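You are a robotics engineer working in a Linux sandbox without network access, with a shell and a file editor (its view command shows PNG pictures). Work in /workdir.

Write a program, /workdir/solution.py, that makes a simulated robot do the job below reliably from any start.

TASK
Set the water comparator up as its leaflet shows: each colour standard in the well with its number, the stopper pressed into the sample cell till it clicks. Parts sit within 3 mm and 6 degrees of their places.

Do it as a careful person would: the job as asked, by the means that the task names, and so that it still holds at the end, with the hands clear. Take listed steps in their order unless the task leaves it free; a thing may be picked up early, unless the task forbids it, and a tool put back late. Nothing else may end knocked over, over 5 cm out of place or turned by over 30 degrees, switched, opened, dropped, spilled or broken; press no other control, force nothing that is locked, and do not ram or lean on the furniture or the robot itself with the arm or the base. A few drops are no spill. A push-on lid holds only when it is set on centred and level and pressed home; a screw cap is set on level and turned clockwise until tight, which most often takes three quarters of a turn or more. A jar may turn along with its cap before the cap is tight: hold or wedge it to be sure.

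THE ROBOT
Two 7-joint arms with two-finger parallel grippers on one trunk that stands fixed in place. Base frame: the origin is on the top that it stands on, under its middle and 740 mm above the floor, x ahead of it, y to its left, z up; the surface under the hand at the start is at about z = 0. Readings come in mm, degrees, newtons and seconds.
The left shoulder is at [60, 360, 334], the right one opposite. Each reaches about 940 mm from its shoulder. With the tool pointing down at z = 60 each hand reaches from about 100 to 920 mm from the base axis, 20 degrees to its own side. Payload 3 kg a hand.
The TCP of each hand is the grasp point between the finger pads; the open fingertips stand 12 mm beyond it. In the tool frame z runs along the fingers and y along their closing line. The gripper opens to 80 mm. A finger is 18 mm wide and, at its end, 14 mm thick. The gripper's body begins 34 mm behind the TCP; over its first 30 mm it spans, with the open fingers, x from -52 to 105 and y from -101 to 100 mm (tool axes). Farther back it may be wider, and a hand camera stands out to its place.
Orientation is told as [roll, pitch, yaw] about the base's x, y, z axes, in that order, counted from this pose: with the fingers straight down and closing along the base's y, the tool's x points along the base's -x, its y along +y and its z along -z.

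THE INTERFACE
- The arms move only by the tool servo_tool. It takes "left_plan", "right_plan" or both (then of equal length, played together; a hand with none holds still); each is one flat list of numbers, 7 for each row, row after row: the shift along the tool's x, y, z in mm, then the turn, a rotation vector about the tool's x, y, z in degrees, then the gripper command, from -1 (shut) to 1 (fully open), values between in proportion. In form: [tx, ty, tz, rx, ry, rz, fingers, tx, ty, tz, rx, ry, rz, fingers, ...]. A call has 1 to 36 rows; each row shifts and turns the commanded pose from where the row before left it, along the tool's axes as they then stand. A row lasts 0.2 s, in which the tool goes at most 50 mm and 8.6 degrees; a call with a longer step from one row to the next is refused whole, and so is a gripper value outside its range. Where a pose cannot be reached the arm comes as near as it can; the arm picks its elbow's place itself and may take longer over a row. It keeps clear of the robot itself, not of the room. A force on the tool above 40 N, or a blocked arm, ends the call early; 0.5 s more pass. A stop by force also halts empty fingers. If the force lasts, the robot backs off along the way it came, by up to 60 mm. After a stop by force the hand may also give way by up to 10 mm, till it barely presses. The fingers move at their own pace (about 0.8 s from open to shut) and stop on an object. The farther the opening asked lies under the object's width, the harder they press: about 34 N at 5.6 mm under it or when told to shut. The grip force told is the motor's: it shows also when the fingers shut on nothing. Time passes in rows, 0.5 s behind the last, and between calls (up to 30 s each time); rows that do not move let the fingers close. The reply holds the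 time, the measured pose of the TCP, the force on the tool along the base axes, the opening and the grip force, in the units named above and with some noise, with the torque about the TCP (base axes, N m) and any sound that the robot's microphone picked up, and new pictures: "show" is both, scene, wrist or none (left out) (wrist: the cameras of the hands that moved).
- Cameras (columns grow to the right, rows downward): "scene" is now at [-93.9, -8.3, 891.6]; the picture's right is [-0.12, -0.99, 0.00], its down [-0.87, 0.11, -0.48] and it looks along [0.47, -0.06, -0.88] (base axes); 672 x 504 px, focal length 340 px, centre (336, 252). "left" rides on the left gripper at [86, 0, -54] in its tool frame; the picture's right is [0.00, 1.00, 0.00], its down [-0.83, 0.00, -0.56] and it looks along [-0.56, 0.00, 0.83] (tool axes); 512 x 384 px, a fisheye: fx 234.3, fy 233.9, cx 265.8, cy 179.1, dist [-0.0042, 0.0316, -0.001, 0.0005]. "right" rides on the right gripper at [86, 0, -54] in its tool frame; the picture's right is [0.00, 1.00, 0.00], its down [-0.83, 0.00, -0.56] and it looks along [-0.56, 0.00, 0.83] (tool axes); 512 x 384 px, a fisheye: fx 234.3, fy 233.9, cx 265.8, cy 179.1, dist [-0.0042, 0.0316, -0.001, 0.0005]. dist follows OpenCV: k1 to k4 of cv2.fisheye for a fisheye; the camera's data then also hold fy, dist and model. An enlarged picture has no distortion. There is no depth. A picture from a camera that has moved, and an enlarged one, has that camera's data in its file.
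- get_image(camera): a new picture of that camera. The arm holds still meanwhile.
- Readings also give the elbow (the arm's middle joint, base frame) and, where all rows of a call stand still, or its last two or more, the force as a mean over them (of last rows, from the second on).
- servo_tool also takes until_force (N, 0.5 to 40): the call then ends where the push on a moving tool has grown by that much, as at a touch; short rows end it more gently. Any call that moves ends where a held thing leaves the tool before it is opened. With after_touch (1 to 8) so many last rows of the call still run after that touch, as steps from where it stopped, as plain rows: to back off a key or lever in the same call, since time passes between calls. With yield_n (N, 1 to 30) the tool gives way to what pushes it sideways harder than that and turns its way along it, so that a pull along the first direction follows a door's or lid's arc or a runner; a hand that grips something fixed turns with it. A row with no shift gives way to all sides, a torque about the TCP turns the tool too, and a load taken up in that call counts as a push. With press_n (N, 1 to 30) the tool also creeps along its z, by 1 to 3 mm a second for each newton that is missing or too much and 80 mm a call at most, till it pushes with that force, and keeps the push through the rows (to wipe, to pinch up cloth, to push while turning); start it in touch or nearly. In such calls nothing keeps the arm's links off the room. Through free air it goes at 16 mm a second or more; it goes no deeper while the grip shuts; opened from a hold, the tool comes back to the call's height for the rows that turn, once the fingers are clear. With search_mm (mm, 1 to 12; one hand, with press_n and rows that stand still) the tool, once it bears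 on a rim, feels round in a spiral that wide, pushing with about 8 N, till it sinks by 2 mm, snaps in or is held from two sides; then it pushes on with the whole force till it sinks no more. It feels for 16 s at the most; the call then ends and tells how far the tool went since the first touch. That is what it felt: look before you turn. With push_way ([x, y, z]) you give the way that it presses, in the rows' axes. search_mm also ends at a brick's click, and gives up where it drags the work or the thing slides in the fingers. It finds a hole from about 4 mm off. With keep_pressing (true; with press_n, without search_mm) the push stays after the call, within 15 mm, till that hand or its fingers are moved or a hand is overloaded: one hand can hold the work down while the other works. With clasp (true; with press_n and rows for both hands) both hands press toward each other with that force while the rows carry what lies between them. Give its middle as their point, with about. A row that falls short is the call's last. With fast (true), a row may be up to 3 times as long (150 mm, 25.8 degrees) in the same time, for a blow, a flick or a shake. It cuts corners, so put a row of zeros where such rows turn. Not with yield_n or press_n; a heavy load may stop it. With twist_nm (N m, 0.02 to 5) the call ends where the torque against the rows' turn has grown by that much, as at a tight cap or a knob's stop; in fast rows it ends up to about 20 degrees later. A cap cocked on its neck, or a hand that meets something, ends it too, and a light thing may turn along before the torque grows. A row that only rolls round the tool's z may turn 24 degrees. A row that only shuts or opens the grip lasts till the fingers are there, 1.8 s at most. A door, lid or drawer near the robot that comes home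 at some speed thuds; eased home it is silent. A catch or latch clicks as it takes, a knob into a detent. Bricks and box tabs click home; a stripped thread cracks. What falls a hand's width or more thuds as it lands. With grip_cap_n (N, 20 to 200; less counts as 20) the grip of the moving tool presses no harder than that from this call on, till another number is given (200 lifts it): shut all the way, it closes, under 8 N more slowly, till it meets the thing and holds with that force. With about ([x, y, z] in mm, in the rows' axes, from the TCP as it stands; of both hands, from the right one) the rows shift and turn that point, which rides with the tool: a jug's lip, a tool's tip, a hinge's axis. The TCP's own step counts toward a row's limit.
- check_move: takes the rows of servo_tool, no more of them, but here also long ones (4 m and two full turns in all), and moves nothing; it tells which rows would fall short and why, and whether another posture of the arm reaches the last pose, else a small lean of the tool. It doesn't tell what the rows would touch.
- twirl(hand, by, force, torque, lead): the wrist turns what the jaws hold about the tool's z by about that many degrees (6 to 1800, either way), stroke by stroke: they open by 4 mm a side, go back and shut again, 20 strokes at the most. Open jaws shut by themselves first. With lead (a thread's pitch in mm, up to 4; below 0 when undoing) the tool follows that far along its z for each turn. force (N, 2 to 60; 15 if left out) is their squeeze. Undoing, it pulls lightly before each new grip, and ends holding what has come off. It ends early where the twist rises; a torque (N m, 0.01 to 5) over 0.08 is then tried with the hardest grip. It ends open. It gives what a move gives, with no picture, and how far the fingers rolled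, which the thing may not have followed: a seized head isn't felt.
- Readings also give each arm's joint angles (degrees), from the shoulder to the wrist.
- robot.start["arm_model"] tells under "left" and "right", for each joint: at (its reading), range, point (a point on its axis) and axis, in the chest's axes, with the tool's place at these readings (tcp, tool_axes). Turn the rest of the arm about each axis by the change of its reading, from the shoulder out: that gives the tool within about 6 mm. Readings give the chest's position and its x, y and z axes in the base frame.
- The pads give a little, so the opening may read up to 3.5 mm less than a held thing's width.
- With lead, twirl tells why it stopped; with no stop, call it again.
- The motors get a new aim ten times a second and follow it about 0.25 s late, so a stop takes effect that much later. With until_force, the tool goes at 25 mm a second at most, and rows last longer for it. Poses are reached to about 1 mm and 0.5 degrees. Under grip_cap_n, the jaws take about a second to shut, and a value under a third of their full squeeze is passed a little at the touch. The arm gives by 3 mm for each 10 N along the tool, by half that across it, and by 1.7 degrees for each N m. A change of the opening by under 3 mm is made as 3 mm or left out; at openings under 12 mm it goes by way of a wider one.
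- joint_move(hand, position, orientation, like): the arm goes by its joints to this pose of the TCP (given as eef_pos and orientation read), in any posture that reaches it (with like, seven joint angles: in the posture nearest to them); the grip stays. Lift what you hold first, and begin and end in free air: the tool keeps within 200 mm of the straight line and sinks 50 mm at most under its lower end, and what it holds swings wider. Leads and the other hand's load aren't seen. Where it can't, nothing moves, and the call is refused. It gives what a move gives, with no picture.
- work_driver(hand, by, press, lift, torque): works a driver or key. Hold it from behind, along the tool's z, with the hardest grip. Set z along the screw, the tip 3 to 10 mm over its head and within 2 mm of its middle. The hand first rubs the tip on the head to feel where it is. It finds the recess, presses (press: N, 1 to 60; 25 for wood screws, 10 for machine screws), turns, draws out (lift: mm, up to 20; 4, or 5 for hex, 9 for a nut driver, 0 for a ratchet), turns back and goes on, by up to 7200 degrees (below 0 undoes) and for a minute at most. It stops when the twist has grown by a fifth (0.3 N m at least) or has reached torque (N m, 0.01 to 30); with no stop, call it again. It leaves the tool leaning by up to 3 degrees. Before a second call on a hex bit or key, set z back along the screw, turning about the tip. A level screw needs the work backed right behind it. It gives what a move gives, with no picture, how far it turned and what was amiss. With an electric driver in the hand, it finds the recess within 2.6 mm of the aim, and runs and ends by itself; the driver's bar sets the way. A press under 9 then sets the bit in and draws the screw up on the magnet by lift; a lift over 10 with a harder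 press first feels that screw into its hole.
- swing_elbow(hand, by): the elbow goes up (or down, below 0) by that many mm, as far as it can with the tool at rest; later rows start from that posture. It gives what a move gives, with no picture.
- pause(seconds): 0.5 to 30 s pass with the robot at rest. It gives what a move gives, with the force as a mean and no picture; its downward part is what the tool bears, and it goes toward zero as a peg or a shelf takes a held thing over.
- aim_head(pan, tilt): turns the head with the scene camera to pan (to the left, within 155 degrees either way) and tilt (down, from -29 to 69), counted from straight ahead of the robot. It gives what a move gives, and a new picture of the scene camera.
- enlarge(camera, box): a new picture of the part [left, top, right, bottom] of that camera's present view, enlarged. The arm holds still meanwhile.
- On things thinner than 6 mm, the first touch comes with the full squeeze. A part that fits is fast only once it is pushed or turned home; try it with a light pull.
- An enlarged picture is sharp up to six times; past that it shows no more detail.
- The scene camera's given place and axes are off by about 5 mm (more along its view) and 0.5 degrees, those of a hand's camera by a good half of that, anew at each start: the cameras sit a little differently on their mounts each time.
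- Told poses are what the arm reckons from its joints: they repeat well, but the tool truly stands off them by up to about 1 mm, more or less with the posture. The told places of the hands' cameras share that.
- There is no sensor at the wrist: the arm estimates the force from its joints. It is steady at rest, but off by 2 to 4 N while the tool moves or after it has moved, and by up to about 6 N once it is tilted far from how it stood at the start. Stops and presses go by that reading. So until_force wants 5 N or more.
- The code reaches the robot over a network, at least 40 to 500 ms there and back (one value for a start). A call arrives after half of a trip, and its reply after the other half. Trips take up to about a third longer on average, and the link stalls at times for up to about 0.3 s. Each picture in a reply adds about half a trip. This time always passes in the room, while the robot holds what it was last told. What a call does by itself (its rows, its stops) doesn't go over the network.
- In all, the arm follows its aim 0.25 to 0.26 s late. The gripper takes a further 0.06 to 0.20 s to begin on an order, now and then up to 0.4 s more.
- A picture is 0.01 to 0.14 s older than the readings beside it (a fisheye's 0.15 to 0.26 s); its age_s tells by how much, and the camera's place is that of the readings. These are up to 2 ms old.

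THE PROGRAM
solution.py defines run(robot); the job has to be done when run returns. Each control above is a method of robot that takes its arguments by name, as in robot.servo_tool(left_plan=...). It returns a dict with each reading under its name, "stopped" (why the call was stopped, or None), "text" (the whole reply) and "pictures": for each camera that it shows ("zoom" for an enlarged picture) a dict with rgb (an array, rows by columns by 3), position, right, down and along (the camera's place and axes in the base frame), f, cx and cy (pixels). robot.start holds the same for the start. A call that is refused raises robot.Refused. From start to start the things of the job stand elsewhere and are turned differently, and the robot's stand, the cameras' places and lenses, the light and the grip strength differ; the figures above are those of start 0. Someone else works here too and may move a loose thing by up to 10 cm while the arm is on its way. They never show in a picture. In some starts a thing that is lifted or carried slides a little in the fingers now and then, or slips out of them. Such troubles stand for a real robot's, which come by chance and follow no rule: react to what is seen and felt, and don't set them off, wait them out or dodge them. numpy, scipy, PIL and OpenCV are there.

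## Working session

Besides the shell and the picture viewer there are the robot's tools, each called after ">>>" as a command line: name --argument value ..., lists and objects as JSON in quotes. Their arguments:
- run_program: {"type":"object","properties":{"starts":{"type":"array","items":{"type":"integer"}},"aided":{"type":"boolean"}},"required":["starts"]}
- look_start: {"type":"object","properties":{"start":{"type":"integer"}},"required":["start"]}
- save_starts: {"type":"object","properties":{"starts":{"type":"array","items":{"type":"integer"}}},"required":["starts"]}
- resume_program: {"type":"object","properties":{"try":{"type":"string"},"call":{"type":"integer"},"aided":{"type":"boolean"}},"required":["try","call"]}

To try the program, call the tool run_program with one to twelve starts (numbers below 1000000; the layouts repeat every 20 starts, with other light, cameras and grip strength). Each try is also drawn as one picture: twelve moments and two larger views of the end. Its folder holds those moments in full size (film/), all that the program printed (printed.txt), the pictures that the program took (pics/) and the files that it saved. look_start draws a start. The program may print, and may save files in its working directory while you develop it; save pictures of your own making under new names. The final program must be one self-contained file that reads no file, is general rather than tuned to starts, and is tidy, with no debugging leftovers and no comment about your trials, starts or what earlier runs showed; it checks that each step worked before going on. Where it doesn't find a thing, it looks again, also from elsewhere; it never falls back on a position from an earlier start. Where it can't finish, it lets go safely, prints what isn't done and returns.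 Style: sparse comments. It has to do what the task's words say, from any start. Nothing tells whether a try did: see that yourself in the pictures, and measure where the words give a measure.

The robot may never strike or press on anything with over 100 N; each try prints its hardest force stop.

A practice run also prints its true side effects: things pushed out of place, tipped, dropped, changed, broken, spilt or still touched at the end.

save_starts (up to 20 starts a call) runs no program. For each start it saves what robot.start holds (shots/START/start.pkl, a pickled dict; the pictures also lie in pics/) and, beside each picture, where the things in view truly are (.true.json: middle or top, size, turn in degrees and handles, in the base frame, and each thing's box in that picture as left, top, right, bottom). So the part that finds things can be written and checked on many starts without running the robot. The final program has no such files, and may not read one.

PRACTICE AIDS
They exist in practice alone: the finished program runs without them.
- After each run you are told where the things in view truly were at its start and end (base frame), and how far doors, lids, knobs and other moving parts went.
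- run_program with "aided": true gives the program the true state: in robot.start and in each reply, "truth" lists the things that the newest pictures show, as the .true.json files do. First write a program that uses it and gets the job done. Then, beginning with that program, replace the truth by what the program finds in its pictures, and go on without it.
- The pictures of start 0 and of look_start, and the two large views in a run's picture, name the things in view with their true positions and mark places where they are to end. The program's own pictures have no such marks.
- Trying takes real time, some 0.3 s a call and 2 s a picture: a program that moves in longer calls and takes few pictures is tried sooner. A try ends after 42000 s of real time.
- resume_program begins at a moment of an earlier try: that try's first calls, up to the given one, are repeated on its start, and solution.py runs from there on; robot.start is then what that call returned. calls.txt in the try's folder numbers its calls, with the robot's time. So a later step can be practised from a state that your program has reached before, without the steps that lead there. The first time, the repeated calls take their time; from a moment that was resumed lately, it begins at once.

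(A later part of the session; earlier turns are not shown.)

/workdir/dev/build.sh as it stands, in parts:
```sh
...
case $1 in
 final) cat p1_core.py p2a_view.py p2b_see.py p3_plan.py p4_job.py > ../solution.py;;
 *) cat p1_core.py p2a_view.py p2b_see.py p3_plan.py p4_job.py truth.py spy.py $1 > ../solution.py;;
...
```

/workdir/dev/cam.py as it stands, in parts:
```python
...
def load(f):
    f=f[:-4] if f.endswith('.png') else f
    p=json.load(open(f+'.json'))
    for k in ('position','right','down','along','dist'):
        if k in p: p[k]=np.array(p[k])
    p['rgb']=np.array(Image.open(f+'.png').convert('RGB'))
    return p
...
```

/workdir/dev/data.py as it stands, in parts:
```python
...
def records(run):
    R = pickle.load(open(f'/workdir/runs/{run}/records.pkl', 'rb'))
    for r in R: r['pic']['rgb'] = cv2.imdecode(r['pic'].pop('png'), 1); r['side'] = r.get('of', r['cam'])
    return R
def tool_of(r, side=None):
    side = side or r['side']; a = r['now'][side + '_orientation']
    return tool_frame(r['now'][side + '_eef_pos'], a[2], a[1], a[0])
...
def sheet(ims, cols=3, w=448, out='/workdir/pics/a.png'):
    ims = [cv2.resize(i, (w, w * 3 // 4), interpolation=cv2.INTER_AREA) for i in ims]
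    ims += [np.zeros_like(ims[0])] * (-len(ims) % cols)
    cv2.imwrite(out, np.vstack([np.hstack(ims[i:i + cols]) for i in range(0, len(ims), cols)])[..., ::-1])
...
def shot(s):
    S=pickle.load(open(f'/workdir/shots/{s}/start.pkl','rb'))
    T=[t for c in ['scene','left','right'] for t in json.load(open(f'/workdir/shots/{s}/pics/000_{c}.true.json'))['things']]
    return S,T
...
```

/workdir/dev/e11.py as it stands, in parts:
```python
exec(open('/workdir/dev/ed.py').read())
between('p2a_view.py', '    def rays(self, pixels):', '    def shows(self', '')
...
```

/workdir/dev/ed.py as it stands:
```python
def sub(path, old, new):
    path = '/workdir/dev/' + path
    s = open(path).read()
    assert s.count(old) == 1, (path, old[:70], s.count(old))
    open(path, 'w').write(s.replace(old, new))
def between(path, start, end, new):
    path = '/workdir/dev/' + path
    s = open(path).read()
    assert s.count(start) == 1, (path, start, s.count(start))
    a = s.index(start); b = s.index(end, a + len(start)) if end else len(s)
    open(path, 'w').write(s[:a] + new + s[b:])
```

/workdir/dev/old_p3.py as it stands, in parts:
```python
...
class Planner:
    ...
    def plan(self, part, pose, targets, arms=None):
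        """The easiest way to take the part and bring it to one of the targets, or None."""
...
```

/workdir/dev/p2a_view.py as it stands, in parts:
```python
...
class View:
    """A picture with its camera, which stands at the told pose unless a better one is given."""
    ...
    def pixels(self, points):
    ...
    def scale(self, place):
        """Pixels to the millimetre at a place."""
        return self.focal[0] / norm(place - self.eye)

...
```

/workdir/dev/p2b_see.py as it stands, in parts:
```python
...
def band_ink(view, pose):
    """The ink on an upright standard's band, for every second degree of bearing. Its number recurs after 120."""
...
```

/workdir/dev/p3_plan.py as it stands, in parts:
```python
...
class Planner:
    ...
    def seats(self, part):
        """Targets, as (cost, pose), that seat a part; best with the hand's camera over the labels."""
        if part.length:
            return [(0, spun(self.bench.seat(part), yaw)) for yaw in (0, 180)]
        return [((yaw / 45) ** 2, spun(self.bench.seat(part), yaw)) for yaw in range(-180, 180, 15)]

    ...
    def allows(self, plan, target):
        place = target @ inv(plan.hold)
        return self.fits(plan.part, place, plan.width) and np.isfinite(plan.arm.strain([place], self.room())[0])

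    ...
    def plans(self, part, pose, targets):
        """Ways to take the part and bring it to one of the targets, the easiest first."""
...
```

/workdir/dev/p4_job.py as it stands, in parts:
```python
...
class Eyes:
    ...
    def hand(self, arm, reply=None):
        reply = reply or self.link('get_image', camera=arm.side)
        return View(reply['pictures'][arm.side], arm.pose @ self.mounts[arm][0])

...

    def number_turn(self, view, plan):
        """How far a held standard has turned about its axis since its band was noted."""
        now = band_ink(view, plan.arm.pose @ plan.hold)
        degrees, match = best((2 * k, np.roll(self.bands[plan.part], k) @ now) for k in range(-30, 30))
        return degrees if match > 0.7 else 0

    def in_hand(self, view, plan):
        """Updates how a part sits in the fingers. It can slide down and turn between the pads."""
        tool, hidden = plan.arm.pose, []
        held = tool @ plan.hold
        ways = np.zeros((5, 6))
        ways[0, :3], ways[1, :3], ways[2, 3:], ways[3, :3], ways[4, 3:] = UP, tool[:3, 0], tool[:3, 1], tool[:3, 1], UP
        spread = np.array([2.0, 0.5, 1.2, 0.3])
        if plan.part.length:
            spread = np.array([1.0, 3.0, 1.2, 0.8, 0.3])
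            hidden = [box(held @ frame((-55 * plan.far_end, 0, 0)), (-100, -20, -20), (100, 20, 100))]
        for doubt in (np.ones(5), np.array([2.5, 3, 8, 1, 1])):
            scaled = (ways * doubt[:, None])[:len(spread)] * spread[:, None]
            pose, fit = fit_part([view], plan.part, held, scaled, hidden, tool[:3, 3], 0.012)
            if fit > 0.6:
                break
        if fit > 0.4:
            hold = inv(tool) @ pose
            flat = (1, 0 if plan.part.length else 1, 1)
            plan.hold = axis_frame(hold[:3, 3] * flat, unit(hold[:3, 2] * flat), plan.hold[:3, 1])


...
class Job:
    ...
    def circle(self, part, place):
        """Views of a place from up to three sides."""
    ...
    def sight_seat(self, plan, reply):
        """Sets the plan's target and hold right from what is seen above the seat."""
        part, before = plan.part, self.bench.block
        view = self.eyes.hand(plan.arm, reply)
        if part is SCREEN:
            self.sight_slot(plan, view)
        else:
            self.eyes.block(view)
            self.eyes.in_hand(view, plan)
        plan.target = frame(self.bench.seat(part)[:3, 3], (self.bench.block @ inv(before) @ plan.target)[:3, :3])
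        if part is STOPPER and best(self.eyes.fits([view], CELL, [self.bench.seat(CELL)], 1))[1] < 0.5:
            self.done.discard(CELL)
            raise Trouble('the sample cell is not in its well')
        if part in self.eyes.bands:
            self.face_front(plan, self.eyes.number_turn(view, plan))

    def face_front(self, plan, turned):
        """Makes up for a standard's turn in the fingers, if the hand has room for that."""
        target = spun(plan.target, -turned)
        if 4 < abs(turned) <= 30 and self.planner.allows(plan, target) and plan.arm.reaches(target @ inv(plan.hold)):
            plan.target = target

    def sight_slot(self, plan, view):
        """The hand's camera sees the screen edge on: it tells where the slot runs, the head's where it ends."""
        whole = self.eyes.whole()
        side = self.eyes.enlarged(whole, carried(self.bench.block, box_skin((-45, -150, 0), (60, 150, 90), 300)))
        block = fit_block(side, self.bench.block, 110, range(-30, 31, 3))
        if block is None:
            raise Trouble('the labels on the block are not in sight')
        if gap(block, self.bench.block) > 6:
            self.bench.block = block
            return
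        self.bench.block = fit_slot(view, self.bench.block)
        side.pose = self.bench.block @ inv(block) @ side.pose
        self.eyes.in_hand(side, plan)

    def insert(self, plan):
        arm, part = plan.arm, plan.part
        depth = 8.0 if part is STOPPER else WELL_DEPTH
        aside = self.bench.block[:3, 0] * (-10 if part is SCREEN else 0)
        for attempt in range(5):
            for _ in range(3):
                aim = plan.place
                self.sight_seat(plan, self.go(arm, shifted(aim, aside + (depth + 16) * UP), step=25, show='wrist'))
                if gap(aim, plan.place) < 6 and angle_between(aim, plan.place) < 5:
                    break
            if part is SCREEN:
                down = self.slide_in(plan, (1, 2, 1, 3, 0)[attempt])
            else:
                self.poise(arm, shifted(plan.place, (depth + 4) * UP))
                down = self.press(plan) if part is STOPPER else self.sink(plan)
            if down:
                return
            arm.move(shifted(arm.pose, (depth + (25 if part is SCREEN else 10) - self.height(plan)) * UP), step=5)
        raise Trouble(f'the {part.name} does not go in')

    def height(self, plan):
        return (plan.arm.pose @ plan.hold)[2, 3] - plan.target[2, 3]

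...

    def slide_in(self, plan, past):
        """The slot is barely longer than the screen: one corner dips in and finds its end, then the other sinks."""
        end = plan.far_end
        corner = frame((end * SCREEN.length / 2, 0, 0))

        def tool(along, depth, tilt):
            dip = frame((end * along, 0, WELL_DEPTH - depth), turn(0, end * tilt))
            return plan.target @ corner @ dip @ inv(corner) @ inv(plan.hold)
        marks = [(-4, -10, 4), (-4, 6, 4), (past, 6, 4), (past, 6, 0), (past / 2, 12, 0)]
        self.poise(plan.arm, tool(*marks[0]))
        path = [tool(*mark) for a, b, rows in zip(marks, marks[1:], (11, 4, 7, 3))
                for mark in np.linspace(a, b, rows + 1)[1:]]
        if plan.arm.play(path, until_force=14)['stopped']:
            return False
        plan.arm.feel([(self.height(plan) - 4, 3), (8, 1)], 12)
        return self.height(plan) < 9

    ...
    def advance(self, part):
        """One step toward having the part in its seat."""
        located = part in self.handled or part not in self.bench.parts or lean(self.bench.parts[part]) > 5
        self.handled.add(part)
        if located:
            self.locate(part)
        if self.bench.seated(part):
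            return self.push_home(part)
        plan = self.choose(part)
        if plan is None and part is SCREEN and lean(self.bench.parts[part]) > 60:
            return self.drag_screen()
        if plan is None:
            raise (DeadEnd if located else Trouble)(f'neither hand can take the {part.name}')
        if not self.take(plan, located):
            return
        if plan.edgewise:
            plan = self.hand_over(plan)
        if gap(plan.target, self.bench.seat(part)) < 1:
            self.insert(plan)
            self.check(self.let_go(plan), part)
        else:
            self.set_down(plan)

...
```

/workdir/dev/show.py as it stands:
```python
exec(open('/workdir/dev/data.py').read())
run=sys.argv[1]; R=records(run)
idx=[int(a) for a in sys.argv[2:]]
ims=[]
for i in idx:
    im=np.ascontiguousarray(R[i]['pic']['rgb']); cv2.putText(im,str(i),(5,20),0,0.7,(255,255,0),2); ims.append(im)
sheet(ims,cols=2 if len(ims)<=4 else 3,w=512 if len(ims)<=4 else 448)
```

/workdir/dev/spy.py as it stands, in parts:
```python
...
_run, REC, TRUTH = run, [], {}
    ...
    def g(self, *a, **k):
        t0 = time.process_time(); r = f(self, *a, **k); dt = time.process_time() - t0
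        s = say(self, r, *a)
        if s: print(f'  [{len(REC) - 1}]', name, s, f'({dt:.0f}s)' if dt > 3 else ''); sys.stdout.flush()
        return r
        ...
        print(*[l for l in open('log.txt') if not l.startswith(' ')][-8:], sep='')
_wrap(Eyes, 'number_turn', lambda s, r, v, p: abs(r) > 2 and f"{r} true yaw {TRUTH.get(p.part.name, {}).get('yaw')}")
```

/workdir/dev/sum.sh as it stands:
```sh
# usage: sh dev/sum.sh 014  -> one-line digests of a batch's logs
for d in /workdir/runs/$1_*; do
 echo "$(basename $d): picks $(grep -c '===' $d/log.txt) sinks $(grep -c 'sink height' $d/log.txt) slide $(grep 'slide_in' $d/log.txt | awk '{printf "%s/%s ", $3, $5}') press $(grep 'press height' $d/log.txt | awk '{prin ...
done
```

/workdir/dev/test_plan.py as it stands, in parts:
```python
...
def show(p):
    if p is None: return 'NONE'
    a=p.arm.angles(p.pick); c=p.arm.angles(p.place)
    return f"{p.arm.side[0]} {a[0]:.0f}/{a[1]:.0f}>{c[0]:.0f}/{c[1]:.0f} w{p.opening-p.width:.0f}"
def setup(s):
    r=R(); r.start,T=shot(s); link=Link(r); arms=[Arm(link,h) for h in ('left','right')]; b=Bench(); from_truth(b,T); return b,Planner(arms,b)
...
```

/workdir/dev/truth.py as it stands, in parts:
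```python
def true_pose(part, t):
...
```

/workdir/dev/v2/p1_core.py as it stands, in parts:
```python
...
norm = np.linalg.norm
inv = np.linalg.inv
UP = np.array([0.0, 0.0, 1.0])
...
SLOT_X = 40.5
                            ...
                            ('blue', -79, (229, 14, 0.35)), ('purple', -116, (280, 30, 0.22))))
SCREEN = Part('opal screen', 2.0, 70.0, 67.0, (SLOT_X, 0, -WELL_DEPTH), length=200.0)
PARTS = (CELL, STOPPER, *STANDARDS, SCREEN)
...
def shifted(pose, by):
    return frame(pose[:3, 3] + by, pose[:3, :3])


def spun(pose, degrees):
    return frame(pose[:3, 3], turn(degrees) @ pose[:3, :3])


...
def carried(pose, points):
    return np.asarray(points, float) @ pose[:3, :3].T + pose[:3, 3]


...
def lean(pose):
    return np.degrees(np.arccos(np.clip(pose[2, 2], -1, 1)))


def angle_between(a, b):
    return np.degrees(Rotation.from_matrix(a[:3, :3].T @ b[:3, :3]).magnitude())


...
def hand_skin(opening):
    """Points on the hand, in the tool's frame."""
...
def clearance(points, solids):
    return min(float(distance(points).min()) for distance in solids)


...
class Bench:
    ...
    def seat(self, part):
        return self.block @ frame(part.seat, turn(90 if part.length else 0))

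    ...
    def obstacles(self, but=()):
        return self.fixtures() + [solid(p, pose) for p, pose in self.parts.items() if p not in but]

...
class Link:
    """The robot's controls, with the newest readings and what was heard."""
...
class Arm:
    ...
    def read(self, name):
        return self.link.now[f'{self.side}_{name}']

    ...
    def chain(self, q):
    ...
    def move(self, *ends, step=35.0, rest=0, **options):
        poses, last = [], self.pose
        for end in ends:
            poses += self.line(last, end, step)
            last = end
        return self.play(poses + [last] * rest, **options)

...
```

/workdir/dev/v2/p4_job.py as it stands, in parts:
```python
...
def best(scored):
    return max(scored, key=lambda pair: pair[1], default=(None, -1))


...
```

```bash
cd /workdir; cat > dev/e12.py <<'E'
exec(open('/workdir/dev/ed.py').read())
sub('p1_core.py', "2.0, 70.0, 67.0, (SLOT_X", "2.0, 70.0, 61.0, (SLOT_X")
sub('p4_job.py', "np.array([1.0, 3.0, 1.2, 0.8, 0.3])", "np.array([5.0, 3.0, 0.9, 0.6, 0.3])")
between('p4_job.py', '''        if part in self.eyes.bands:
            self.face_front''', '    def sight_slot', '\n')
sub('p4_job.py', " and angle_between(aim, plan.place) < 5:", ":")
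sub('p4_job.py', '''    def number_turn(self, view, plan):
        """How far a held standard has turned about its axis since its band was noted."""
        now = band_ink(view, plan.arm.pose @ plan.hold)
        degrees, match = best((2 * k, np.roll(self.bands[plan.part], k) @ now) for k in range(-30, 30))
''', '''    def number_turn(self, view, part, pose):
        """How far a standard has turned about its axis since its band was noted."""
        now = band_ink(view, pose)
        degrees, match = best((2 * k, np.roll(self.bands[part], k) @ now) for k in range(-30, 30))
''')
sub('p4_job.py', '''    def slide_in(self, plan, past):''', '''    def face_front(self, plan):
        """Turns a standard in its well back to how its number faced, if the hand has room for that."""
        arm, held = plan.arm, plan.arm.pose @ plan.hold
        turned = self.eyes.number_turn(self.eyes.hand(arm), plan.part, shifted(held, -self.height(plan) * UP))
        if 4 < abs(turned) <= 30 and self.planner.allows(plan, spun(held, -turned)):
            arm.move(spun(held, -turned) @ inv(plan.hold), rest=1, until_force=10)

    def slide_in(self, plan, past):''')
sub('p4_job.py', '''            self.insert(plan)
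''', '''            self.insert(plan)
            if part in self.eyes.bands:
                self.face_front(plan)
''')
sub('spy.py', '''lambda s, r, v, p: abs(r) > 2 and f"{r} true yaw {TRUTH.get(p.part.name, {}).get('yaw')}")''', '''lambda s, r, v, p, q: f"{r} true yaw {TRUTH.get(p.name, {}).get('yaw')}")''')
E
python3 dev/e12.py; grep -n -B3 -A6 'not in its well' dev/p4_job.py; sh dev/build.sh final; python3 dev/lint.py | cut -c1-100; sh dev/build.sh; cat dev/test_plan.py; python3 dev/test_plan.py 0 6 10 17 2>&1 | grep -i 'screen'
```

```text
396-        plan.target = frame(self.bench.seat(part)[:3, 3], (self.bench.block @ inv(before) @ plan.target)[:3, :3])
397-        if part is STOPPER and best(self.eyes.fits([view], CELL, [self.bench.seat(CELL)], 1))[1] < 0.5:
398-            self.done.discard(CELL)
399:            raise Trouble('the sample cell is not in its well')
400-
401-    def sight_slot(self, plan, view):
402-        """The hand's camera sees the screen edge on: it tells where the slot runs, the head's where it ends."""
403-        whole = self.eyes.whole()
404-        side = self.eyes.enlarged(whole, carried(self.bench.block, box_skin((-45, -150, 0), (60, 150, 90), 300)))
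405-        block = fit_block(side, self.bench.block, 110, range(-30, 31, 3))
1791 ../solution.py
unused globals []
['# ---------------------------------------------------------------- geometry', '# -----------------
1883 ../solution.py
exec(open('/workdir/dev/data.py').read())
class R: pass
def show(p):
    if p is None: return 'NONE'
    a=p.arm.angles(p.pick); c=p.arm.angles(p.place)
    return f"{p.arm.side[0]} {a[0]:.0f}/{a[1]:.0f}>{c[0]:.0f}/{c[1]:.0f} w{p.opening-p.width:.0f}"
def setup(s):
    r=R(); r.start,T=shot(s); link=Link(r); arms=[Arm(link,h) for h in ('left','right')]; b=Bench(); from_truth(b,T); return b,Planner(arms,b)
if __name__=='__main__':
  for s in map(int,sys.argv[1:]):
    b,P=setup(s); out=[]; t0=time.time()
    for part in PARTS:
        pose=b.parts[part]
        p=next(P.plans(part,pose,P.seats(part) if lean(pose)<10 else P.spots(part,pose[:3,3],[0])),None)
        out.append(part.name[:2]+' '+show(p)); b.parts[part]=b.seat(part)
    print(s,'|'.join(out),f'{time.time()-t0:.0f}s')
```

```bash
cd /workdir; cat > dev/t46.py <<'E'
__name__='x'
exec(open('/workdir/dev/test_plan.py').read())
for s in range(20):
    b,P=setup(s)
    for part in PARTS[:-1]: b.parts[part]=b.seat(part)
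    ps=list(islice(P.plans(SCREEN,b.parts[SCREEN],P.seats(SCREEN)),2))
    p=ps[0]; skin=carried(p.place,hand_skin(11))
    print(s,[show(q)+' x%.0f'%q.hold[0,3] for q in ps],'clear %.1f'%clearance(skin,b.obstacles(but=(SCREEN,))))
E
python3 dev/t46.py
```

```text
0 ['l -90/0>-90/0 w18 x0', 'r 90/0>90/0 w18 x0'] clear 3.9
1 ['l -90/0>-90/0 w18 x0', 'r 90/0>90/0 w18 x0'] clear 3.9
2 ['l -90/0>-90/0 w18 x0', 'r 90/0>90/0 w18 x0'] clear 3.9
3 ['l -90/0>-90/0 w18 x0', 'r 90/0>90/0 w18 x0'] clear 3.9
4 ['l -90/0>-90/0 w18 x0', 'r 90/0>90/0 w18 x0'] clear 3.9
5 ['r 90/0>90/0 w18 x0', 'l -90/0>-90/0 w18 x0'] clear 3.9
6 ['l -90/0>-90/0 w18 x0', 'l -90/0>-90/0 w18 x-25'] clear 3.9
7 ['r 90/0>90/0 w18 x0', 'l -90/0>-90/0 w18 x0'] clear 3.9
8 ['l -90/0>-90/0 w18 x0', 'r 90/0>90/0 w18 x0'] clear 3.9
9 ['l -90/0>-90/0 w18 x0', 'r 90/0>90/0 w18 x0'] clear 3.9
10 ['r 90/0>90/0 w18 x0', 'l -90/0>-90/0 w18 x0'] clear 3.9
11 ['l -90/0>-90/0 w18 x0', 'r 90/0>90/0 w18 x0'] clear 3.9
12 ['l -90/0>-90/0 w18 x0', 'r 90/0>90/0 w18 x0'] clear 3.9
13 ['l -90/0>-90/0 w18 x0', 'r 90/0>90/0 w18 x0'] clear 3.9
14 ['r 90/0>90/0 w18 x0', 'l -90/0>-90/0 w18 x0'] clear 3.9
15 ['l -90/0>-90/0 w18 x0', 'r 90/0>90/0 w18 x0'] clear 3.9
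16 ['r 90/0>90/0 w18 x0', 'l -90/0>-90/0 w18 x0'] clear 3.9
17 ['l -90/0>-90/0 w18 x0', 'r 90/0>90/0 w18 x0'] clear 3.9
18 ['l -90/0>-90/0 w18 x0', 'r 90/0>90/0 w18 x0'] clear 3.9
19 ['l -90/0>-90/0 w18 x0', 'r 90/0>90/0 w18 x0'] clear 3.9
```

>>> run_program --starts '[25,24,209,213,210,206]' --aided true

```text
start 25: the program ran to its end; ended at 384 s after 179 calls; force stops 0; side effects: none; picture: runs/024_start25/film.png
truly, at the start (base frame, mm): orange colour standard middle [367.0, 297.0, 49.0], turned -90.0 degrees; yellow colour standard middle [292.0, 345.0, 49.0], turned -90.0 degrees; green colour standard middle [367.0, 249.0, 49.0], turned -90.0 degrees; teal colour standard middle [292.0, 249.0, 49.0], turned -90.0 degrees; blue colour standard middle [367.0, 345.0, 49.0], turned -90.0 degrees; purple colour standard middle [292.0, 297.0, 49.0], turned -90.0 degrees; sample cell middle [270.0, -145.0, 43.0], turned -80.0 degrees; opal screen middle [442.0, -150.0, 47.0], turned -90.0 degrees; cell stopper middle [345.0, -214.0, 22.0], turned -172.0 degrees; comparator leaflet middle [600.0, -16.0, 133.0], turned -90.0 degrees; blue work t-shirt middle [355.0, 617.0, 44.0], its own corners (two of the hem, then the upper outer ends) [[450.0, 627.0, 5.0], [345.0, 598.0, 2.0], [435.0, 747.0, 12.0], [425.0, 558.0, 1.0]], the middle of its top edge [244.0, 650.0, 5.0], 12% lying open; comparator block middle [314.0, 50.0, 32.0], turned -90.0 degrees
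truly, at the end (base frame, mm): orange colour standard middle [304.0, 166.0, 61.0], turned -89.0 degrees; yellow colour standard middle [304.0, 129.0, 61.0], turned -89.0 degrees; green colour standard middle [304.0, 92.0, 61.0], turned -89.0 degrees; teal colour standard middle [304.0, 8.0, 61.0], turned -90.0 degrees; blue colour standard middle [304.0, -29.0, 61.0], turned -90.0 degrees; purple colour standard middle [304.0, -66.0, 61.0], turned -90.0 degrees; sample cell middle [304.0, 50.0, 55.0], turned -80.0 degrees; opal screen middle [345.0, 51.0, 59.0], turned -90.0 degrees; cell stopper middle [304.0, 50.0, 88.0], turned -171.0 degrees
the comparator is set up

start 24: the program ran to its end; ended at 997 s after 362 calls; force stops 0; side effects: none; picture: runs/024_start24/film.png
truly, at the start (base frame, mm): orange colour standard middle [367.0, 197.0, 49.0], turned -90.0 degrees; yellow colour standard middle [292.0, 245.0, 49.0], turned -90.0 degrees; green colour standard middle [367.0, 149.0, 49.0], turned -90.0 degrees; teal colour standard middle [292.0, 149.0, 49.0], turned -90.0 degrees; blue colour standard middle [367.0, 245.0, 49.0], turned -90.0 degrees; purple colour standard middle [292.0, 197.0, 49.0], turned -90.0 degrees; sample cell middle [285.0, -274.0, 43.0], turned 89.0 degrees; opal screen middle [442.0, -250.0, 47.0], turned -90.0 degrees; cell stopper middle [397.0, -353.0, 22.0], turned 46.0 degrees; comparator leaflet middle [619.0, -32.0, 133.0], turned -92.0 degrees; comparator block middle [314.0, -50.0, 32.0], turned -90.0 degrees; blue parts board middle [347.0, -50.0, 18.0], turned -90.0 degrees; blue work t-shirt middle [355.0, 517.0, 44.0], its own corners (two of the hem, then the upper outer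 ends) [[450.0, 527.0, 5.0], [345.0, 498.0, 2.0], [435.0, 647.0, 12.0], [425.0, 458.0, 1.0]], the middle of its top edge [244.0, 550.0, 5.0], 12% lying open
truly, at the end (base frame, mm): orange colour standard middle [304.0, 66.0, 61.0], turned -89.0 degrees; yellow colour standard middle [304.0, 29.0, 61.0], turned -89.0 degrees; green colour standard middle [304.0, -8.0, 61.0], turned -90.0 degrees; teal colour standard middle [304.0, -92.0, 61.0], turned -90.0 degrees; blue colour standard middle [303.0, -129.0, 61.0], turned -89.0 degrees; purple colour standard middle [304.0, -166.0, 61.0], turned -90.0 degrees; sample cell middle [304.0, -50.0, 55.0], turned 88.0 degrees; opal screen middle [345.0, -50.0, 59.0], turned -90.0 degrees; cell stopper middle [304.0, -50.0, 88.0], turned -119.0 degrees
the opal screen slipped out of the fingers; looking again
the fingers missed the opal screen; looking again
the comparator is set up

start 209: the program ran to its end; ended at 361 s after 170 calls; force stops 0; side effects: none; picture: runs/024_start209/film.png
truly, at the start (base frame, mm): orange colour standard middle [367.0, 247.0, 49.0], turned -90.0 degrees; yellow colour standard middle [292.0, 295.0, 49.0], turned -90.0 degrees; green colour standard middle [367.0, 199.0, 49.0], turned -90.0 degrees; teal colour standard middle [292.0, 199.0, 49.0], turned -90.0 degrees; blue colour standard middle [367.0, 295.0, 49.0], turned -90.0 degrees; purple colour standard middle [292.0, 247.0, 49.0], turned -90.0 degrees; sample cell middle [282.0, -349.0, 43.0], turned -40.0 degrees; opal screen middle [442.0, -200.0, 47.0], turned -90.0 degrees; cell stopper middle [373.0, -325.0, 22.0], turned 137.0 degrees; comparator leaflet middle [598.0, -69.0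, 133.0], turned -92.0 degrees; comparator block middle [314.0, 0.0, 32.0], turned -90.0 degrees; blue parts board middle [347.0, 0.0, 18.0], turned -90.0 degrees
truly, at the end (base frame, mm): orange colour standard middle [304.0, 116.0, 61.0], turned -90.0 degrees; yellow colour standard middle [304.0, 79.0, 61.0], turned -90.0 degrees; green colour standard middle [304.0, 42.0, 61.0], turned -90.0 degrees; teal colour standard middle [304.0, -42.0, 61.0], turned -90.0 degrees; blue colour standard middle [304.0, -79.0, 61.0], turned -106.0 degrees; purple colour standard middle [304.0, -116.0, 61.0], turned -90.0 degrees; sample cell middle [304.0, 0.0, 55.0], turned -41.0 degrees; opal screen middle [345.0, 0.0, 59.0], turned -90.0 degrees; cell stopper middle [304.0, 0.0, 88.0], turned 137.0 degrees
the comparator is set up

start 213: the program ran to its end; ended at 514 s after 220 calls; force stops 0; side effects: none; picture: runs/024_start213/film.png
truly, at the start (base frame, mm): orange colour standard middle [367.0, 247.0, 49.0], turned -90.0 degrees; yellow colour standard middle [292.0, 295.0, 49.0], turned -90.0 degrees; green colour standard middle [367.0, 199.0, 49.0], turned -90.0 degrees; teal colour standard middle [292.0, 199.0, 49.0], turned -90.0 degrees; blue colour standard middle [367.0, 295.0, 49.0], turned -90.0 degrees; purple colour standard middle [292.0, 247.0, 49.0], turned -90.0 degrees; sample cell middle [173.0, -112.0, 12.0], turned 95.0 degrees; opal screen middle [442.0, -200.0, 47.0], turned -90.0 degrees; cell stopper middle [358.0, -326.0, 22.0], turned 91.0 degrees; comparator leaflet middle [622.0, 85.0, 133.0], turned -93.0 degrees; comparator block middle [314.0, 0.0, 32.0], turned -90.0 degrees; blue parts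 board middle [347.0, 0.0, 18.0], turned -90.0 degrees; blue work t-shirt middle [355.0, 568.0, 44.0], its own corners (two of the hem, then the upper outer ends) [[449.0, 577.0, 5.0], [344.0, 548.0, 2.0], [435.0, 697.0, 12.0], [424.0, 508.0, 1.0]], the middle of its top edge [244.0, 600.0, 5.0], 12% lying open
truly, at the end (base frame, mm): orange colour standard middle [304.0, 116.0, 61.0], turned -90.0 degrees; yellow colour standard middle [304.0, 79.0, 61.0], turned -73.0 degrees; green colour standard middle [304.0, 42.0, 61.0], turned -90.0 degrees; teal colour standard middle [304.0, -41.0, 61.0], turned -91.0 degrees; blue colour standard middle [304.0, -78.0, 61.0], turned -90.0 degrees; purple colour standard middle [304.0, -115.0, 61.0], turned -90.0 degrees; sample cell middle [304.0, 0.0, 55.0], turned -159.0 degrees; opal screen middle [345.0, 0.0, 59.0], turned -90.0 degrees; cell stopper middle [304.0, 0.0, 88.0], turned 92.0 degrees
the comparator is set up

start 210: the program ran to its end; ended at 392 s after 187 calls; force stops 0; side effects: none; picture: runs/024_start210/film.png
truly, at the start (base frame, mm): orange colour standard middle [367.0, 347.0, 49.0], turned -90.0 degrees; yellow colour standard middle [292.0, 395.0, 49.0], turned -90.0 degrees; green colour standard middle [367.0, 299.0, 49.0], turned -90.0 degrees; teal colour standard middle [292.0, 299.0, 49.0], turned -90.0 degrees; blue colour standard middle [367.0, 395.0, 49.0], turned -90.0 degrees; purple colour standard middle [292.0, 347.0, 49.0], turned -90.0 degrees; sample cell middle [236.0, -130.0, 43.0], turned 103.0 degrees; opal screen middle [442.0, -100.0, 47.0], turned -90.0 degrees; cell stopper middle [393.0, -209.0, 22.0], turned -7.0 degrees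; comparator leaflet middle [612.0, 71.0, 133.0], turned -85.0 degrees; blue work t-shirt middle [355.0, 667.0, 44.0], its own corners (two of the hem, then the upper outer ends) [[450.0, 677.0, 5.0], [345.0, 648.0, 2.0], [435.0, 797.0, 12.0], [425.0, 608.0, 1.0]], the middle of its top edge [244.0, 700.0, 5.0], 12% lying open; comparator block middle [314.0, 100.0, 32.0], turned -90.0 degrees; blue parts board middle [347.0, 100.0, 18.0], turned -90.0 degrees
truly, at the end (base frame, mm): orange colour standard middle [304.0, 216.0, 61.0], turned -90.0 degrees; yellow colour standard middle [304.0, 179.0, 61.0], turned -91.0 degrees; green colour standard middle [304.0, 142.0, 61.0], turned -90.0 degrees; teal colour standard middle [304.0, 58.0, 61.0], turned -91.0 degrees; blue colour standard middle [304.0, 21.0, 61.0], turned -87.0 degrees; purple colour standard middle [304.0, -16.0, 61.0], turned -90.0 degrees; sample cell middle [304.0, 100.0, 55.0], turned 104.0 degrees; opal screen middle [345.0, 101.0, 59.0], turned -90.0 degrees; cell stopper middle [304.0, 100.0, 88.0], turned 83.0 degrees
the comparator is set up

start 206: the program ran to its end; ended at 401 s after 181 calls; force stops 0; side effects: none; picture: runs/024_start206/film.png
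truly, at the start (base frame, mm): orange colour standard middle [317.0, 147.0, 49.0], turned -90.0 degrees; yellow colour standard middle [242.0, 195.0, 49.0], turned -90.0 degrees; green colour standard middle [317.0, 99.0, 49.0], turned -90.0 degrees; teal colour standard middle [242.0, 99.0, 49.0], turned -90.0 degrees; blue colour standard middle [317.0, 195.0, 49.0], turned -90.0 degrees; purple colour standard middle [242.0, 147.0, 49.0], turned -90.0 degrees; sample cell middle [265.0, -323.0, 43.0], turned -164.0 degrees; opal screen middle [392.0, -300.0, 47.0], turned -90.0 degrees; cell stopper middle [280.0, -438.0, 22.0], turned -54.0 degrees; comparator leaflet middle [568.0, -81.0, 133.0], turned -86.0 degrees; comparator block middle [264.0, -100.0, 32.0], turned -90.0 degrees
truly, at the end (base frame, mm): orange colour standard middle [254.0, 16.0, 61.0], turned -90.0 degrees; yellow colour standard middle [254.0, -21.0, 61.0], turned -91.0 degrees; green colour standard middle [254.0, -58.0, 61.0], turned -90.0 degrees; teal colour standard middle [254.0, -142.0, 61.0], turned -90.0 degrees; blue colour standard middle [254.0, -179.0, 61.0], turned -91.0 degrees; purple colour standard middle [254.0, -216.0, 61.0], turned -90.0 degrees; sample cell middle [254.0, -100.0, 55.0], turned -150.0 degrees; opal screen middle [295.0, -100.0, 59.0], turned -90.0 degrees; cell stopper middle [254.0, -100.0, 88.0], turned -85.0 degrees
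the comparator is set up
```

```bash
cd /workdir; sh dev/sum.sh 024; for d in runs/024_*; do echo $d $(grep number_turn $d/log.txt | awk '{printf "%s(%s) ", $3, $6}'); grep -A70 '=== opal' $d/log.txt | grep in_hand; done
```

```text
024_start206: picks 9 sinks 7 slide True/1.6  press 1.7  short 0 search 0 limit 0 push 0 j3 1 |  1 the comparator is set up;
024_start209: picks 9 sinks 7 slide True/0.5  press -0.1  short 0 search 0 limit 0 push 0 j3 0 |  1 the comparator is set up;
024_start210: picks 9 sinks 7 slide True/1.9  press -1.3  short 0 search 1 limit 0 push 0 j3 0 |  1 the comparator is set up;
024_start213: picks 11 sinks 7 slide True/0.2  press 0.5  short 0 search 0 limit 0 push 0 j3 7 |  1 the comparator is set up;
024_start24: picks 12 sinks 7 slide True/-3.7 True/-1.0  press -0.8  short 0 search 0 limit 0 push 0 j3 0 |  1 the comparator is set up; 1 the fingers missed the opal screen; looking again; 1 the opal screen slipped out of the fingers; looking again;
024_start25: picks 9 sinks 7 slide True/2.1  press -0.7  short 0 search 0 limit 0 push 0 j3 0 |  1 the comparator is set up;
runs/024_start206 0(-91.0) 0(-91.0) -2(-90.0) -2(-90.0) 0(-90.0) 0(-90.0)
  [51] in_hand moved [-0.9  0.  -1.4] 0.1deg err [-0.2  0.7  1.1] ax 0
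runs/024_start209 0(-90.0) 4(-90.0) 0(-90.0) 2(-90.0) -16(-106.0) 0(-90.0)
  [51] in_hand moved [-0.3 -0.   0.8] 0.2deg err [-0.2  0.2 -1.2] ax 0
runs/024_start210 0(-90.0) 0(-91.0) -2(-90.0) 0(-91.0) 4(-87.0) -2(-90.0)
  [51] in_hand moved [ 0.9 -0.  -1.8] 0.1deg err [ 0.4 -0.9  1.7] ax 0
runs/024_start213 0(-90.0) 18(-73.0) 2(-90.0) 2(-91.0) -2(-90.0) -2(-90.0)
  [66] in_hand moved [-0.5 -0.  -0.4] 0.6deg err [ 0.2  0.  -0.2] ax 1
runs/024_start24 -2(-89.0) -2(-89.0) -2(-90.0) 16(-74.0) 0(-89.0) 0(-90.0)
  [51] in_hand moved [0. 0. 0.] 0.0deg err [-10.    0.7  14. ] ax 18
  [73] in_hand moved [17.6 -0.  13.9] 9.2deg err [ -0.2 -12.5 -14.2] ax 9
  [76] in_hand moved [22.7 -0.  -5.7] 13.7deg err [ -0.9 -24.6 -14.9] ax 17
  [79] in_hand moved [49.2  0.  15.6] 0.3deg err [ -0.7 -60.5 -54.1] ax 23
  [92] in_hand moved [-1.8  0.   0.9] 0.2deg err [ 0.  -0.5 -1.5] ax 0
runs/024_start25 2(-89.0) 2(-89.0) 2(-89.0) 0(-90.0) 2(-90.0) 2(-90.0)
  [51] in_hand moved [ 1.1 -0.  -1.1] 0.1deg err [ 0.  -1.   0.8] ax 0
```

```bash
cd /workdir; grep -A12 '=== blue' runs/024_start209/log.txt | cut -c1-170; grep -A12 '=== yellow' runs/024_start213/log.txt | cut -c1-170; echo; grep -A90 -m1 '=== opal' runs/024_start24/log.txt | cut -c1-175
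```

```text
  [36] choose === blue standard w16 right [ 0. 12.  0.] > [ 0. 12.] slack 18.0 to [304.1 -79.2  60.1] lean 0 #112 
  [37] search blue standard [366.4 294.8  49. ] lean 0 fit 0.99 err [-0.6 -0.2  0. ] ax 0 
      #115 servo_tool 244.8 right [366.1, 294.7, 79.5] F [-1.2, -1.0, -0.7] w 34.4 
      #117 servo_tool 247.2 right [367.4, 294.9, 80.5] F [-1.0, -0.1, -1.5] w 15.4 
  [39] block [303.6  -0.3  50.8] 0.15 
  [39] in_hand moved [ 0.  -0.  -0.2] 0.1deg err [-0.4 -0.8  0.8] ax 1
      #121 servo_tool 261.7 right [305.3, -78.6, 92.6] F [-0.1, 0.3, 0.2] w 15.4 ['stopped in row 17 (right hand): the force on the tool changed by as much as was asked; 
  [39] sink height 1.4 
  [40] number_turn -16 true yaw -106.0 
      #123 servo_tool 262.9 right [305.3, -78.7, 92.6] F [-0.3, 0.4, -0.2] w 23.4 
  [41] check blue standard [0.  0.2 1.5] done True 
  [41] choose === purple standard w16 right [-15.  12.   0.] > [-15.  12.] slack 18.0 to [ 303.9 -116.3   59.8] lean 0 #125 
  [42] search purple standard [292.1 247.2  49. ] lean 0 fit 0.89 err [0.1 0.2 0. ] ax 0 
  [36] choose === yellow standard w16 right [0. 0. 0.] > [-0.  0.] slack 18.0 to [304.   79.3  59.9] lean 0 #114 
  [37] search yellow standard [292.3 294.8  49. ] lean 0 fit 1.21 err [ 0.3 -0.2 -0. ] ax 0 
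      #117 servo_tool 303.6 right [292.5, 295.5, 80.1] F [1.6, -0.3, 0.0] w 34.4 
      #119 servo_tool 306.1 right [292.5, 294.7, 80.3] F [1.5, 0.4, -0.2] w 15.6 
  [39] block [303.9   0.5  51.1] -0.10 
  [39] in_hand moved [-0.3  0.1  0.4] 0.2deg err [-0.2 -0.6 -0.6] ax 1
      #125 servo_tool 319.2 right [304.3, 79.6, 118.4] F [1.0, -0.7, -0.7] w 15.2 ['stopped in row 7 (right hand): the force on the tool changed by as much as was asked; 
      #126 servo_tool 323.4 right [304.2, 79.8, 92.7] F [0.1, -2.9, 10.6] w 15.2 
  [39] sink height 0.8 
  [40] number_turn 18 true yaw -73.0 
      #129 servo_tool 325.9 right [304.0, 79.7, 92.6] F [1.1, -0.1, 0.2] w 23.2 
  [41] check yellow standard [-0.  -0.1  1.2] done True 
  [41] choose === green standard w16 right [45.  0.  0.] > [45.  0.] slack 18.0 to [304.   42.5  60.1] lean 0 #131 

  [46] choose === opal screen w4 left [-90.   0.   0.] > [-90.   0.] slack 18.0 to [344.4 -50.2  57.8] lean 0 #171 
  [47] search opal screen [ 442.1 -250.9   47. ] lean 0 fit 1.05 err [ 0.1 -0.9  0. ] ax 0 
      #174 servo_tool 438.7 left [441.8, -250.9, 72.8] F [0.1, 0.7, 0.1] w 22.4 
      #176 servo_tool 441.7 left [441.9, -249.7, 72.5] F [-0.1, 0.6, -0.3] w 3.8 
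  [51] in_hand moved [0. 0. 0.] 0.0deg err [-10.    0.7  14. ] ax 18
      #184 servo_tool 461.0 left [345.1, -49.7, 100.3] F [3.8, 0.7, 1.1] w 3.8 
      #185 servo_tool 464.7 left [343.4, -50.0, 78.5] F [0.4, 0.0, 1.8] w 0.0 ['stopped in row 13 (left hand): the held thing left the tool; the commanded pose is now the meas
the opal screen slipped out of the fingers; looking again
  [55] overview board [347.4 -50.7] block [304.4 -50.3  52. ] -0.01 
  [55] search opal screen [425.8 -50.5  14. ] lean 90 fit 1.33 err [ 1.8 -0.5  0. ] ax 180 (8s)
  [55] take_stock missing [] done 8 (11s)
  [58] circle [425.8 -50.5  14. ] 3 views 
  [58] study 3 views opal screen [424.9 -50.4  14. ] lean 90 fit 1.28 err [ 0.9 -0.4  0. ] ax 180 (34s)
  [58] choose === opal screen w70 left [-87.   0.   0.] > [-0.  0.] slack 10.0 to [480.   0. 332.] lean 90 #220 
      #223 servo_tool 599.0 left [428.5, -138.4, 25.4] F [-0.7, -0.8, -0.7] w 80.1 
      #225 servo_tool 602.9 left [428.3, -138.4, 24.9] F [0.0, -0.6, -0.2] w 80.1 ['stopped in row 6 (left hand): the force on the tool changed by as much as was asked; the co
      #226 servo_tool 604.8 left [428.3, -138.4, 24.9] F [-0.3, -1.1, -0.3] w 0.0 
      #227 servo_tool 606.7 left [428.4, -138.4, 24.9] F [-0.1, -1.2, -0.1] w 80.1 
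the fingers missed the opal screen; looking again
  [64] overview board [347.4 -50.7] block [304.4 -50.3  52.1] -0.01 
  [64] search opal screen [434.2  13.6  14. ] lean 90 fit 1.33 err [ 1.2 -0.4  0. ] ax 180 (7s)
  [64] take_stock missing [] done 8 (9s)
  [67] circle [434.2  13.6  14. ] 3 views 
  [67] study 3 views opal screen [433.4  13.5  14. ] lean 90 fit 1.28 err [ 0.4 -0.5  0. ] ax 180 (24s)
  [67] choose === opal screen w70 left [-87.   0.   0.] > [0. 0.] slack 10.0 to [480.   0. 332.] lean 90 #263 
      #266 servo_tool 735.6 left [435.7, -36.7, 25.7] F [1.2, -0.9, -0.4] w 80.1 
      #268 servo_tool 739.5 left [435.7, -36.7, 24.6] F [0.3, -0.3, 0.1] w 79.8 ['stopped in row 6 (left hand): the force on the tool changed by as much as was asked; the comm
      #269 servo_tool 741.6 left [435.7, -36.8, 24.6] F [0.1, -0.3, 0.6] w 68.9 
      #276 servo_tool 759.2 right [480.0, -360.4, 349.9] F [-0.5, 0.6, -1.5] w 39.9 
      #279 servo_tool 772.0 right [430.3, -17.6, 349.2] F [-1.5, 0.0, -1.6] w 39.9 
      #280 servo_tool 774.0 right [430.2, -17.5, 349.2] F [-1.6, 0.4, -0.6] w 3.8 
      #281 servo_tool 775.3 left [530.3, 7.1, 339.4] F [0.7, -0.8, 2.2] w 80.1 
  [70] hand_over right hold [49.8  0.  60.1] err [-0.   0.3  0.2] ax 0 
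  [73] in_hand moved [17.6 -0.  13.9] 9.2deg err [ -0.2 -12.5 -14.2] ax 9
  [76] in_hand moved [22.7 -0.  -5.7] 13.7deg err [ -0.9 -24.6 -14.9] ax 17
  [79] in_hand moved [49.2  0.  15.6] 0.3deg err [ -0.7 -60.5 -54.1] ax 23
      #299 servo_tool 817.8 right [346.1, 46.8, 170.6] F [0.0, 0.8, -0.3] w 3.8 
      #300 servo_tool 821.4 right [345.7, 46.7, 150.8] F [-1.8, 0.4, -0.3] w 3.8 
  [79] slide_in True height -3.7 
      #301 servo_tool 823.0 right [345.7, 46.7, 150.8] F [-1.8, 0.4, -0.2] w 10.8 
  [80] check opal screen [ 0.2  0.5 -3.7] done True 
  [84] overview board [347.5 -50.2] block [304.4 -50.3  52.1] -0.01 
  [84] search opal screen [343.3   4.5  87. ] lean 0 fit 0.80 err [-1.7  1.5 10. ] ax 11 (7s)
  [84] take_stock missing [] done 8 (9s)
  [87] circle [343.3   4.5  87. ] 3 views 
  [87] study 3 views opal screen [344.8   3.2  77. ] lean 11 fit 0.92 err [-0.2  0.2  0. ] ax 16 (25s)
  [87] choose === opal screen w4 left [-90.  11.  -1.] > [-90.   0.] slack 18.0 to [344.9 -50.3  59.1] lean 0 #337 
      #340 servo_tool 951.7 left [346.0, -2.1, 102.8] F [0.3, 0.8, -0.6] w 22.4 
      #342 servo_tool 954.8 left [345.4, -1.1, 102.0] F [4.0, 1.0, -0.5] w 3.8 
  [92] in_hand moved [-1.8  0.   0.9] 0.2deg err [ 0.  -0.5 -1.5] ax 0
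      #350 servo_tool 972.4 left [345.1, -49.6, 101.9] F [-0.2, -0.4, 0.6] w 3.8 
      #351 servo_tool 975.9 left [345.2, -49.6, 84.4] F [-1.5, 3.8, 7.6] w 3.8 
  [92] slide_in True height -1.0 
      #352 servo_tool 977.6 left [345.1, -49.5, 84.3] F [0.6, 1.1, -0.4] w 10.8 
  [93] check opal screen [ 0.4 -0.3 -1. ] done True 
  [97] overview board [347.4 -50.7] block [304.5 -50.4  52. ] -0.02 
  [97] take_stock missing [] done 9 
the comparator is set up
```

```bash
cd /workdir; python3 dev/show.py 024_start24 49 51 73 76
```

```text
(no output)
```

View /workdir/pics/a.png

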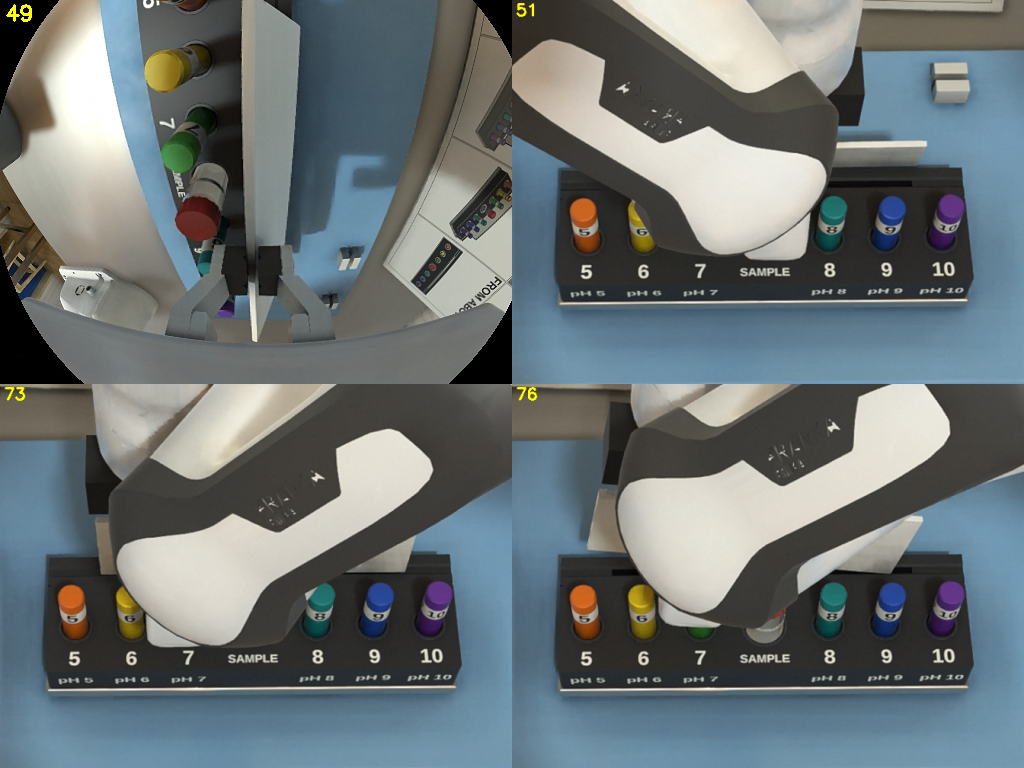

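```bash
cd /workdir
cat > dev/t47.py <<'E'
exec(open('/workdir/dev/data.py').read())
import os,collections
S=collections.defaultdict(list)
for d in sorted(sum([glob.glob(f'/workdir/runs/{n}_*') for n in ('013','014','016','018','020','022','023','024')],[])):
    try: R=pickle.load(open(d+'/records.pkl','rb'))
    except Exception: continue
    for i,r in enumerate(R):
        s=r['cam']
        if s not in('left','right'): continue
        r['side']=s; T=tool_of(r); w=r['now'][s+'_grip_width']
        for part in PARTS[:-1]:
            t=r['truth'].get(part.name)
            if not t or not -2<w-2*part.radius<1 or r['now'][s+'_grip_force']<10: continue
            P=true_pose(part,t); g=carried(P,(0,0,part.grip_height))-T[:3,3]
            if norm(g)<18 and P[2,3]>60: S[part.name[-8:]].append((round(-g[2],1),round(norm(g[:2]),1),round(lean(P)),os.path.basename(d)))
for k,v in S.items(): print(k,len(v),sorted(v,reverse=True)[:6],'| lean',sorted(v,key=lambda x:-x[2])[:4])
E
python3 dev/t47.py
cat > dev/t48.py <<'E'
exec(open('/workdir/dev/data.py').read())
class Rb: pass
rb=Rb(); rb.start,_=shot(4); link=Link(rb); arms={h:Arm(link,h) for h in('left','right')}
ims=[]
for run,i in (('024_start24',51),('024_start24',73),('024_start24',92),('024_start206',51),('024_start25',51),('024_start210',51)):
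    R=records(run); r=R[i]; s=R[i-2]['cam']; v=View(r['pic']); q=np.radians([r['now'][s+'_joint angles']])
    piv=arms[s].chain(q)[2][0]; T=tool_of(r,s)
    if len(ims)<2: print(piv,T[:3,3])
    im=np.ascontiguousarray(v.rgb.copy())
    pts=[piv[3],piv[4],piv[6],carried(T,(0,0,-130))]
    for a,b in zip(pts,pts[1:]):
        for t in np.linspace(0,1,6):
            c=a+t*(b-a); u=v.pixels(c); cv2.circle(im,(int(u[0]),int(u[1])),int(50*v.scale(c)),(255,0,0),1)
    ims.append(im)
sheet(ims)
E
python3 dev/t48.py
```

```text
ple cell 61 [(np.float64(11.0), np.float64(0.9), 0, '022_start210'), (np.float64(1.5), np.float64(0.4), 0, '018_start43'), (np.float64(0.8), np.float64(0.5), 0, '023_start43'), (np.float64(0.5), np.float64(0.7), 1, '018_start57'), (np.float64(0.4), np.float64(1.5), 0, '018_start47'), (np.float64(0.4), np.float64(0.7), 1, '020_start103')] | lean [(np.float64(0.1), np.float64(0.5), 1, '013_start10'), (np.float64(0.3), np.float64(1.2), 1, '016_start25'), (np.float64(-0.4), np.float64(0.7), 1, '016_start33'), (np.float64(-0.5), np.float64(0.9), 1, '018_start40')]
stopper 61 [(np.float64(2.9), np.float64(0.9), 0, '018_start45'), (np.float64(2.1), np.float64(1.5), 0, '020_start106'), (np.float64(1.4), np.float64(0.3), 0, '014_start10'), (np.float64(1.0), np.float64(0.4), 0, '023_start213'), (np.float64(0.9), np.float64(0.9), 0, '013_start10'), (np.float64(0.6), np.float64(1.2), 0, '022_start217')] | lean [(np.float64(-0.1), np.float64(0.5), 1, '013_start6'), (np.float64(0.2), np.float64(0.5), 1, '016_start22'), (np.float64(0.1), np.float64(0.2), 1, '016_start32'), (np.float64(0.6), np.float64(0.9), 1, '016_start33')]
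standard 389 [(np.float64(8.4), np.float64(0.9), 1, '014_start9'), (np.float64(7.4), np.float64(0.5), 0, '014_start9'), (np.float64(6.1), np.float64(0.3), 1, '018_start57'), (np.float64(4.0), np.float64(1.0), 1, '016_start25'), (np.float64(3.4), np.float64(0.1), 0, '023_start25'), (np.float64(2.3), np.float64(1.3), 1, '023_start24')] | lean [(np.float64(-0.5), np.float64(3.5), 2, '014_start10'), (np.float64(0.3), np.float64(1.6), 2, '014_start8'), (np.float64(-0.2), np.float64(2.2), 2, '023_start213'), (np.float64(-0.2), np.float64(0.6), 1, '013_start0')]
[[ 59.76 360.22 333.7 ]
 [ 59.76 360.22 333.7 ]
 [102.47 314.67 643.45]
 [147.86 247.67 627.37]
 [288.62  27.11 334.46]
 [288.62  27.11 334.46]
 [334.77 -48.89 228.19]] [335.7 -49.3 128.5]
[[  60.04 -359.78  333.7 ]
 [  60.04 -359.78  333.7 ]
 [  80.42 -333.03  647.91]
 [ 130.45 -268.01  639.2 ]
 [ 281.67  -71.7   334.48]
 [ 281.67  -71.7   334.48]
 [ 335.29   -1.64  227.62]] [335.5  -1.6 128.1]
```

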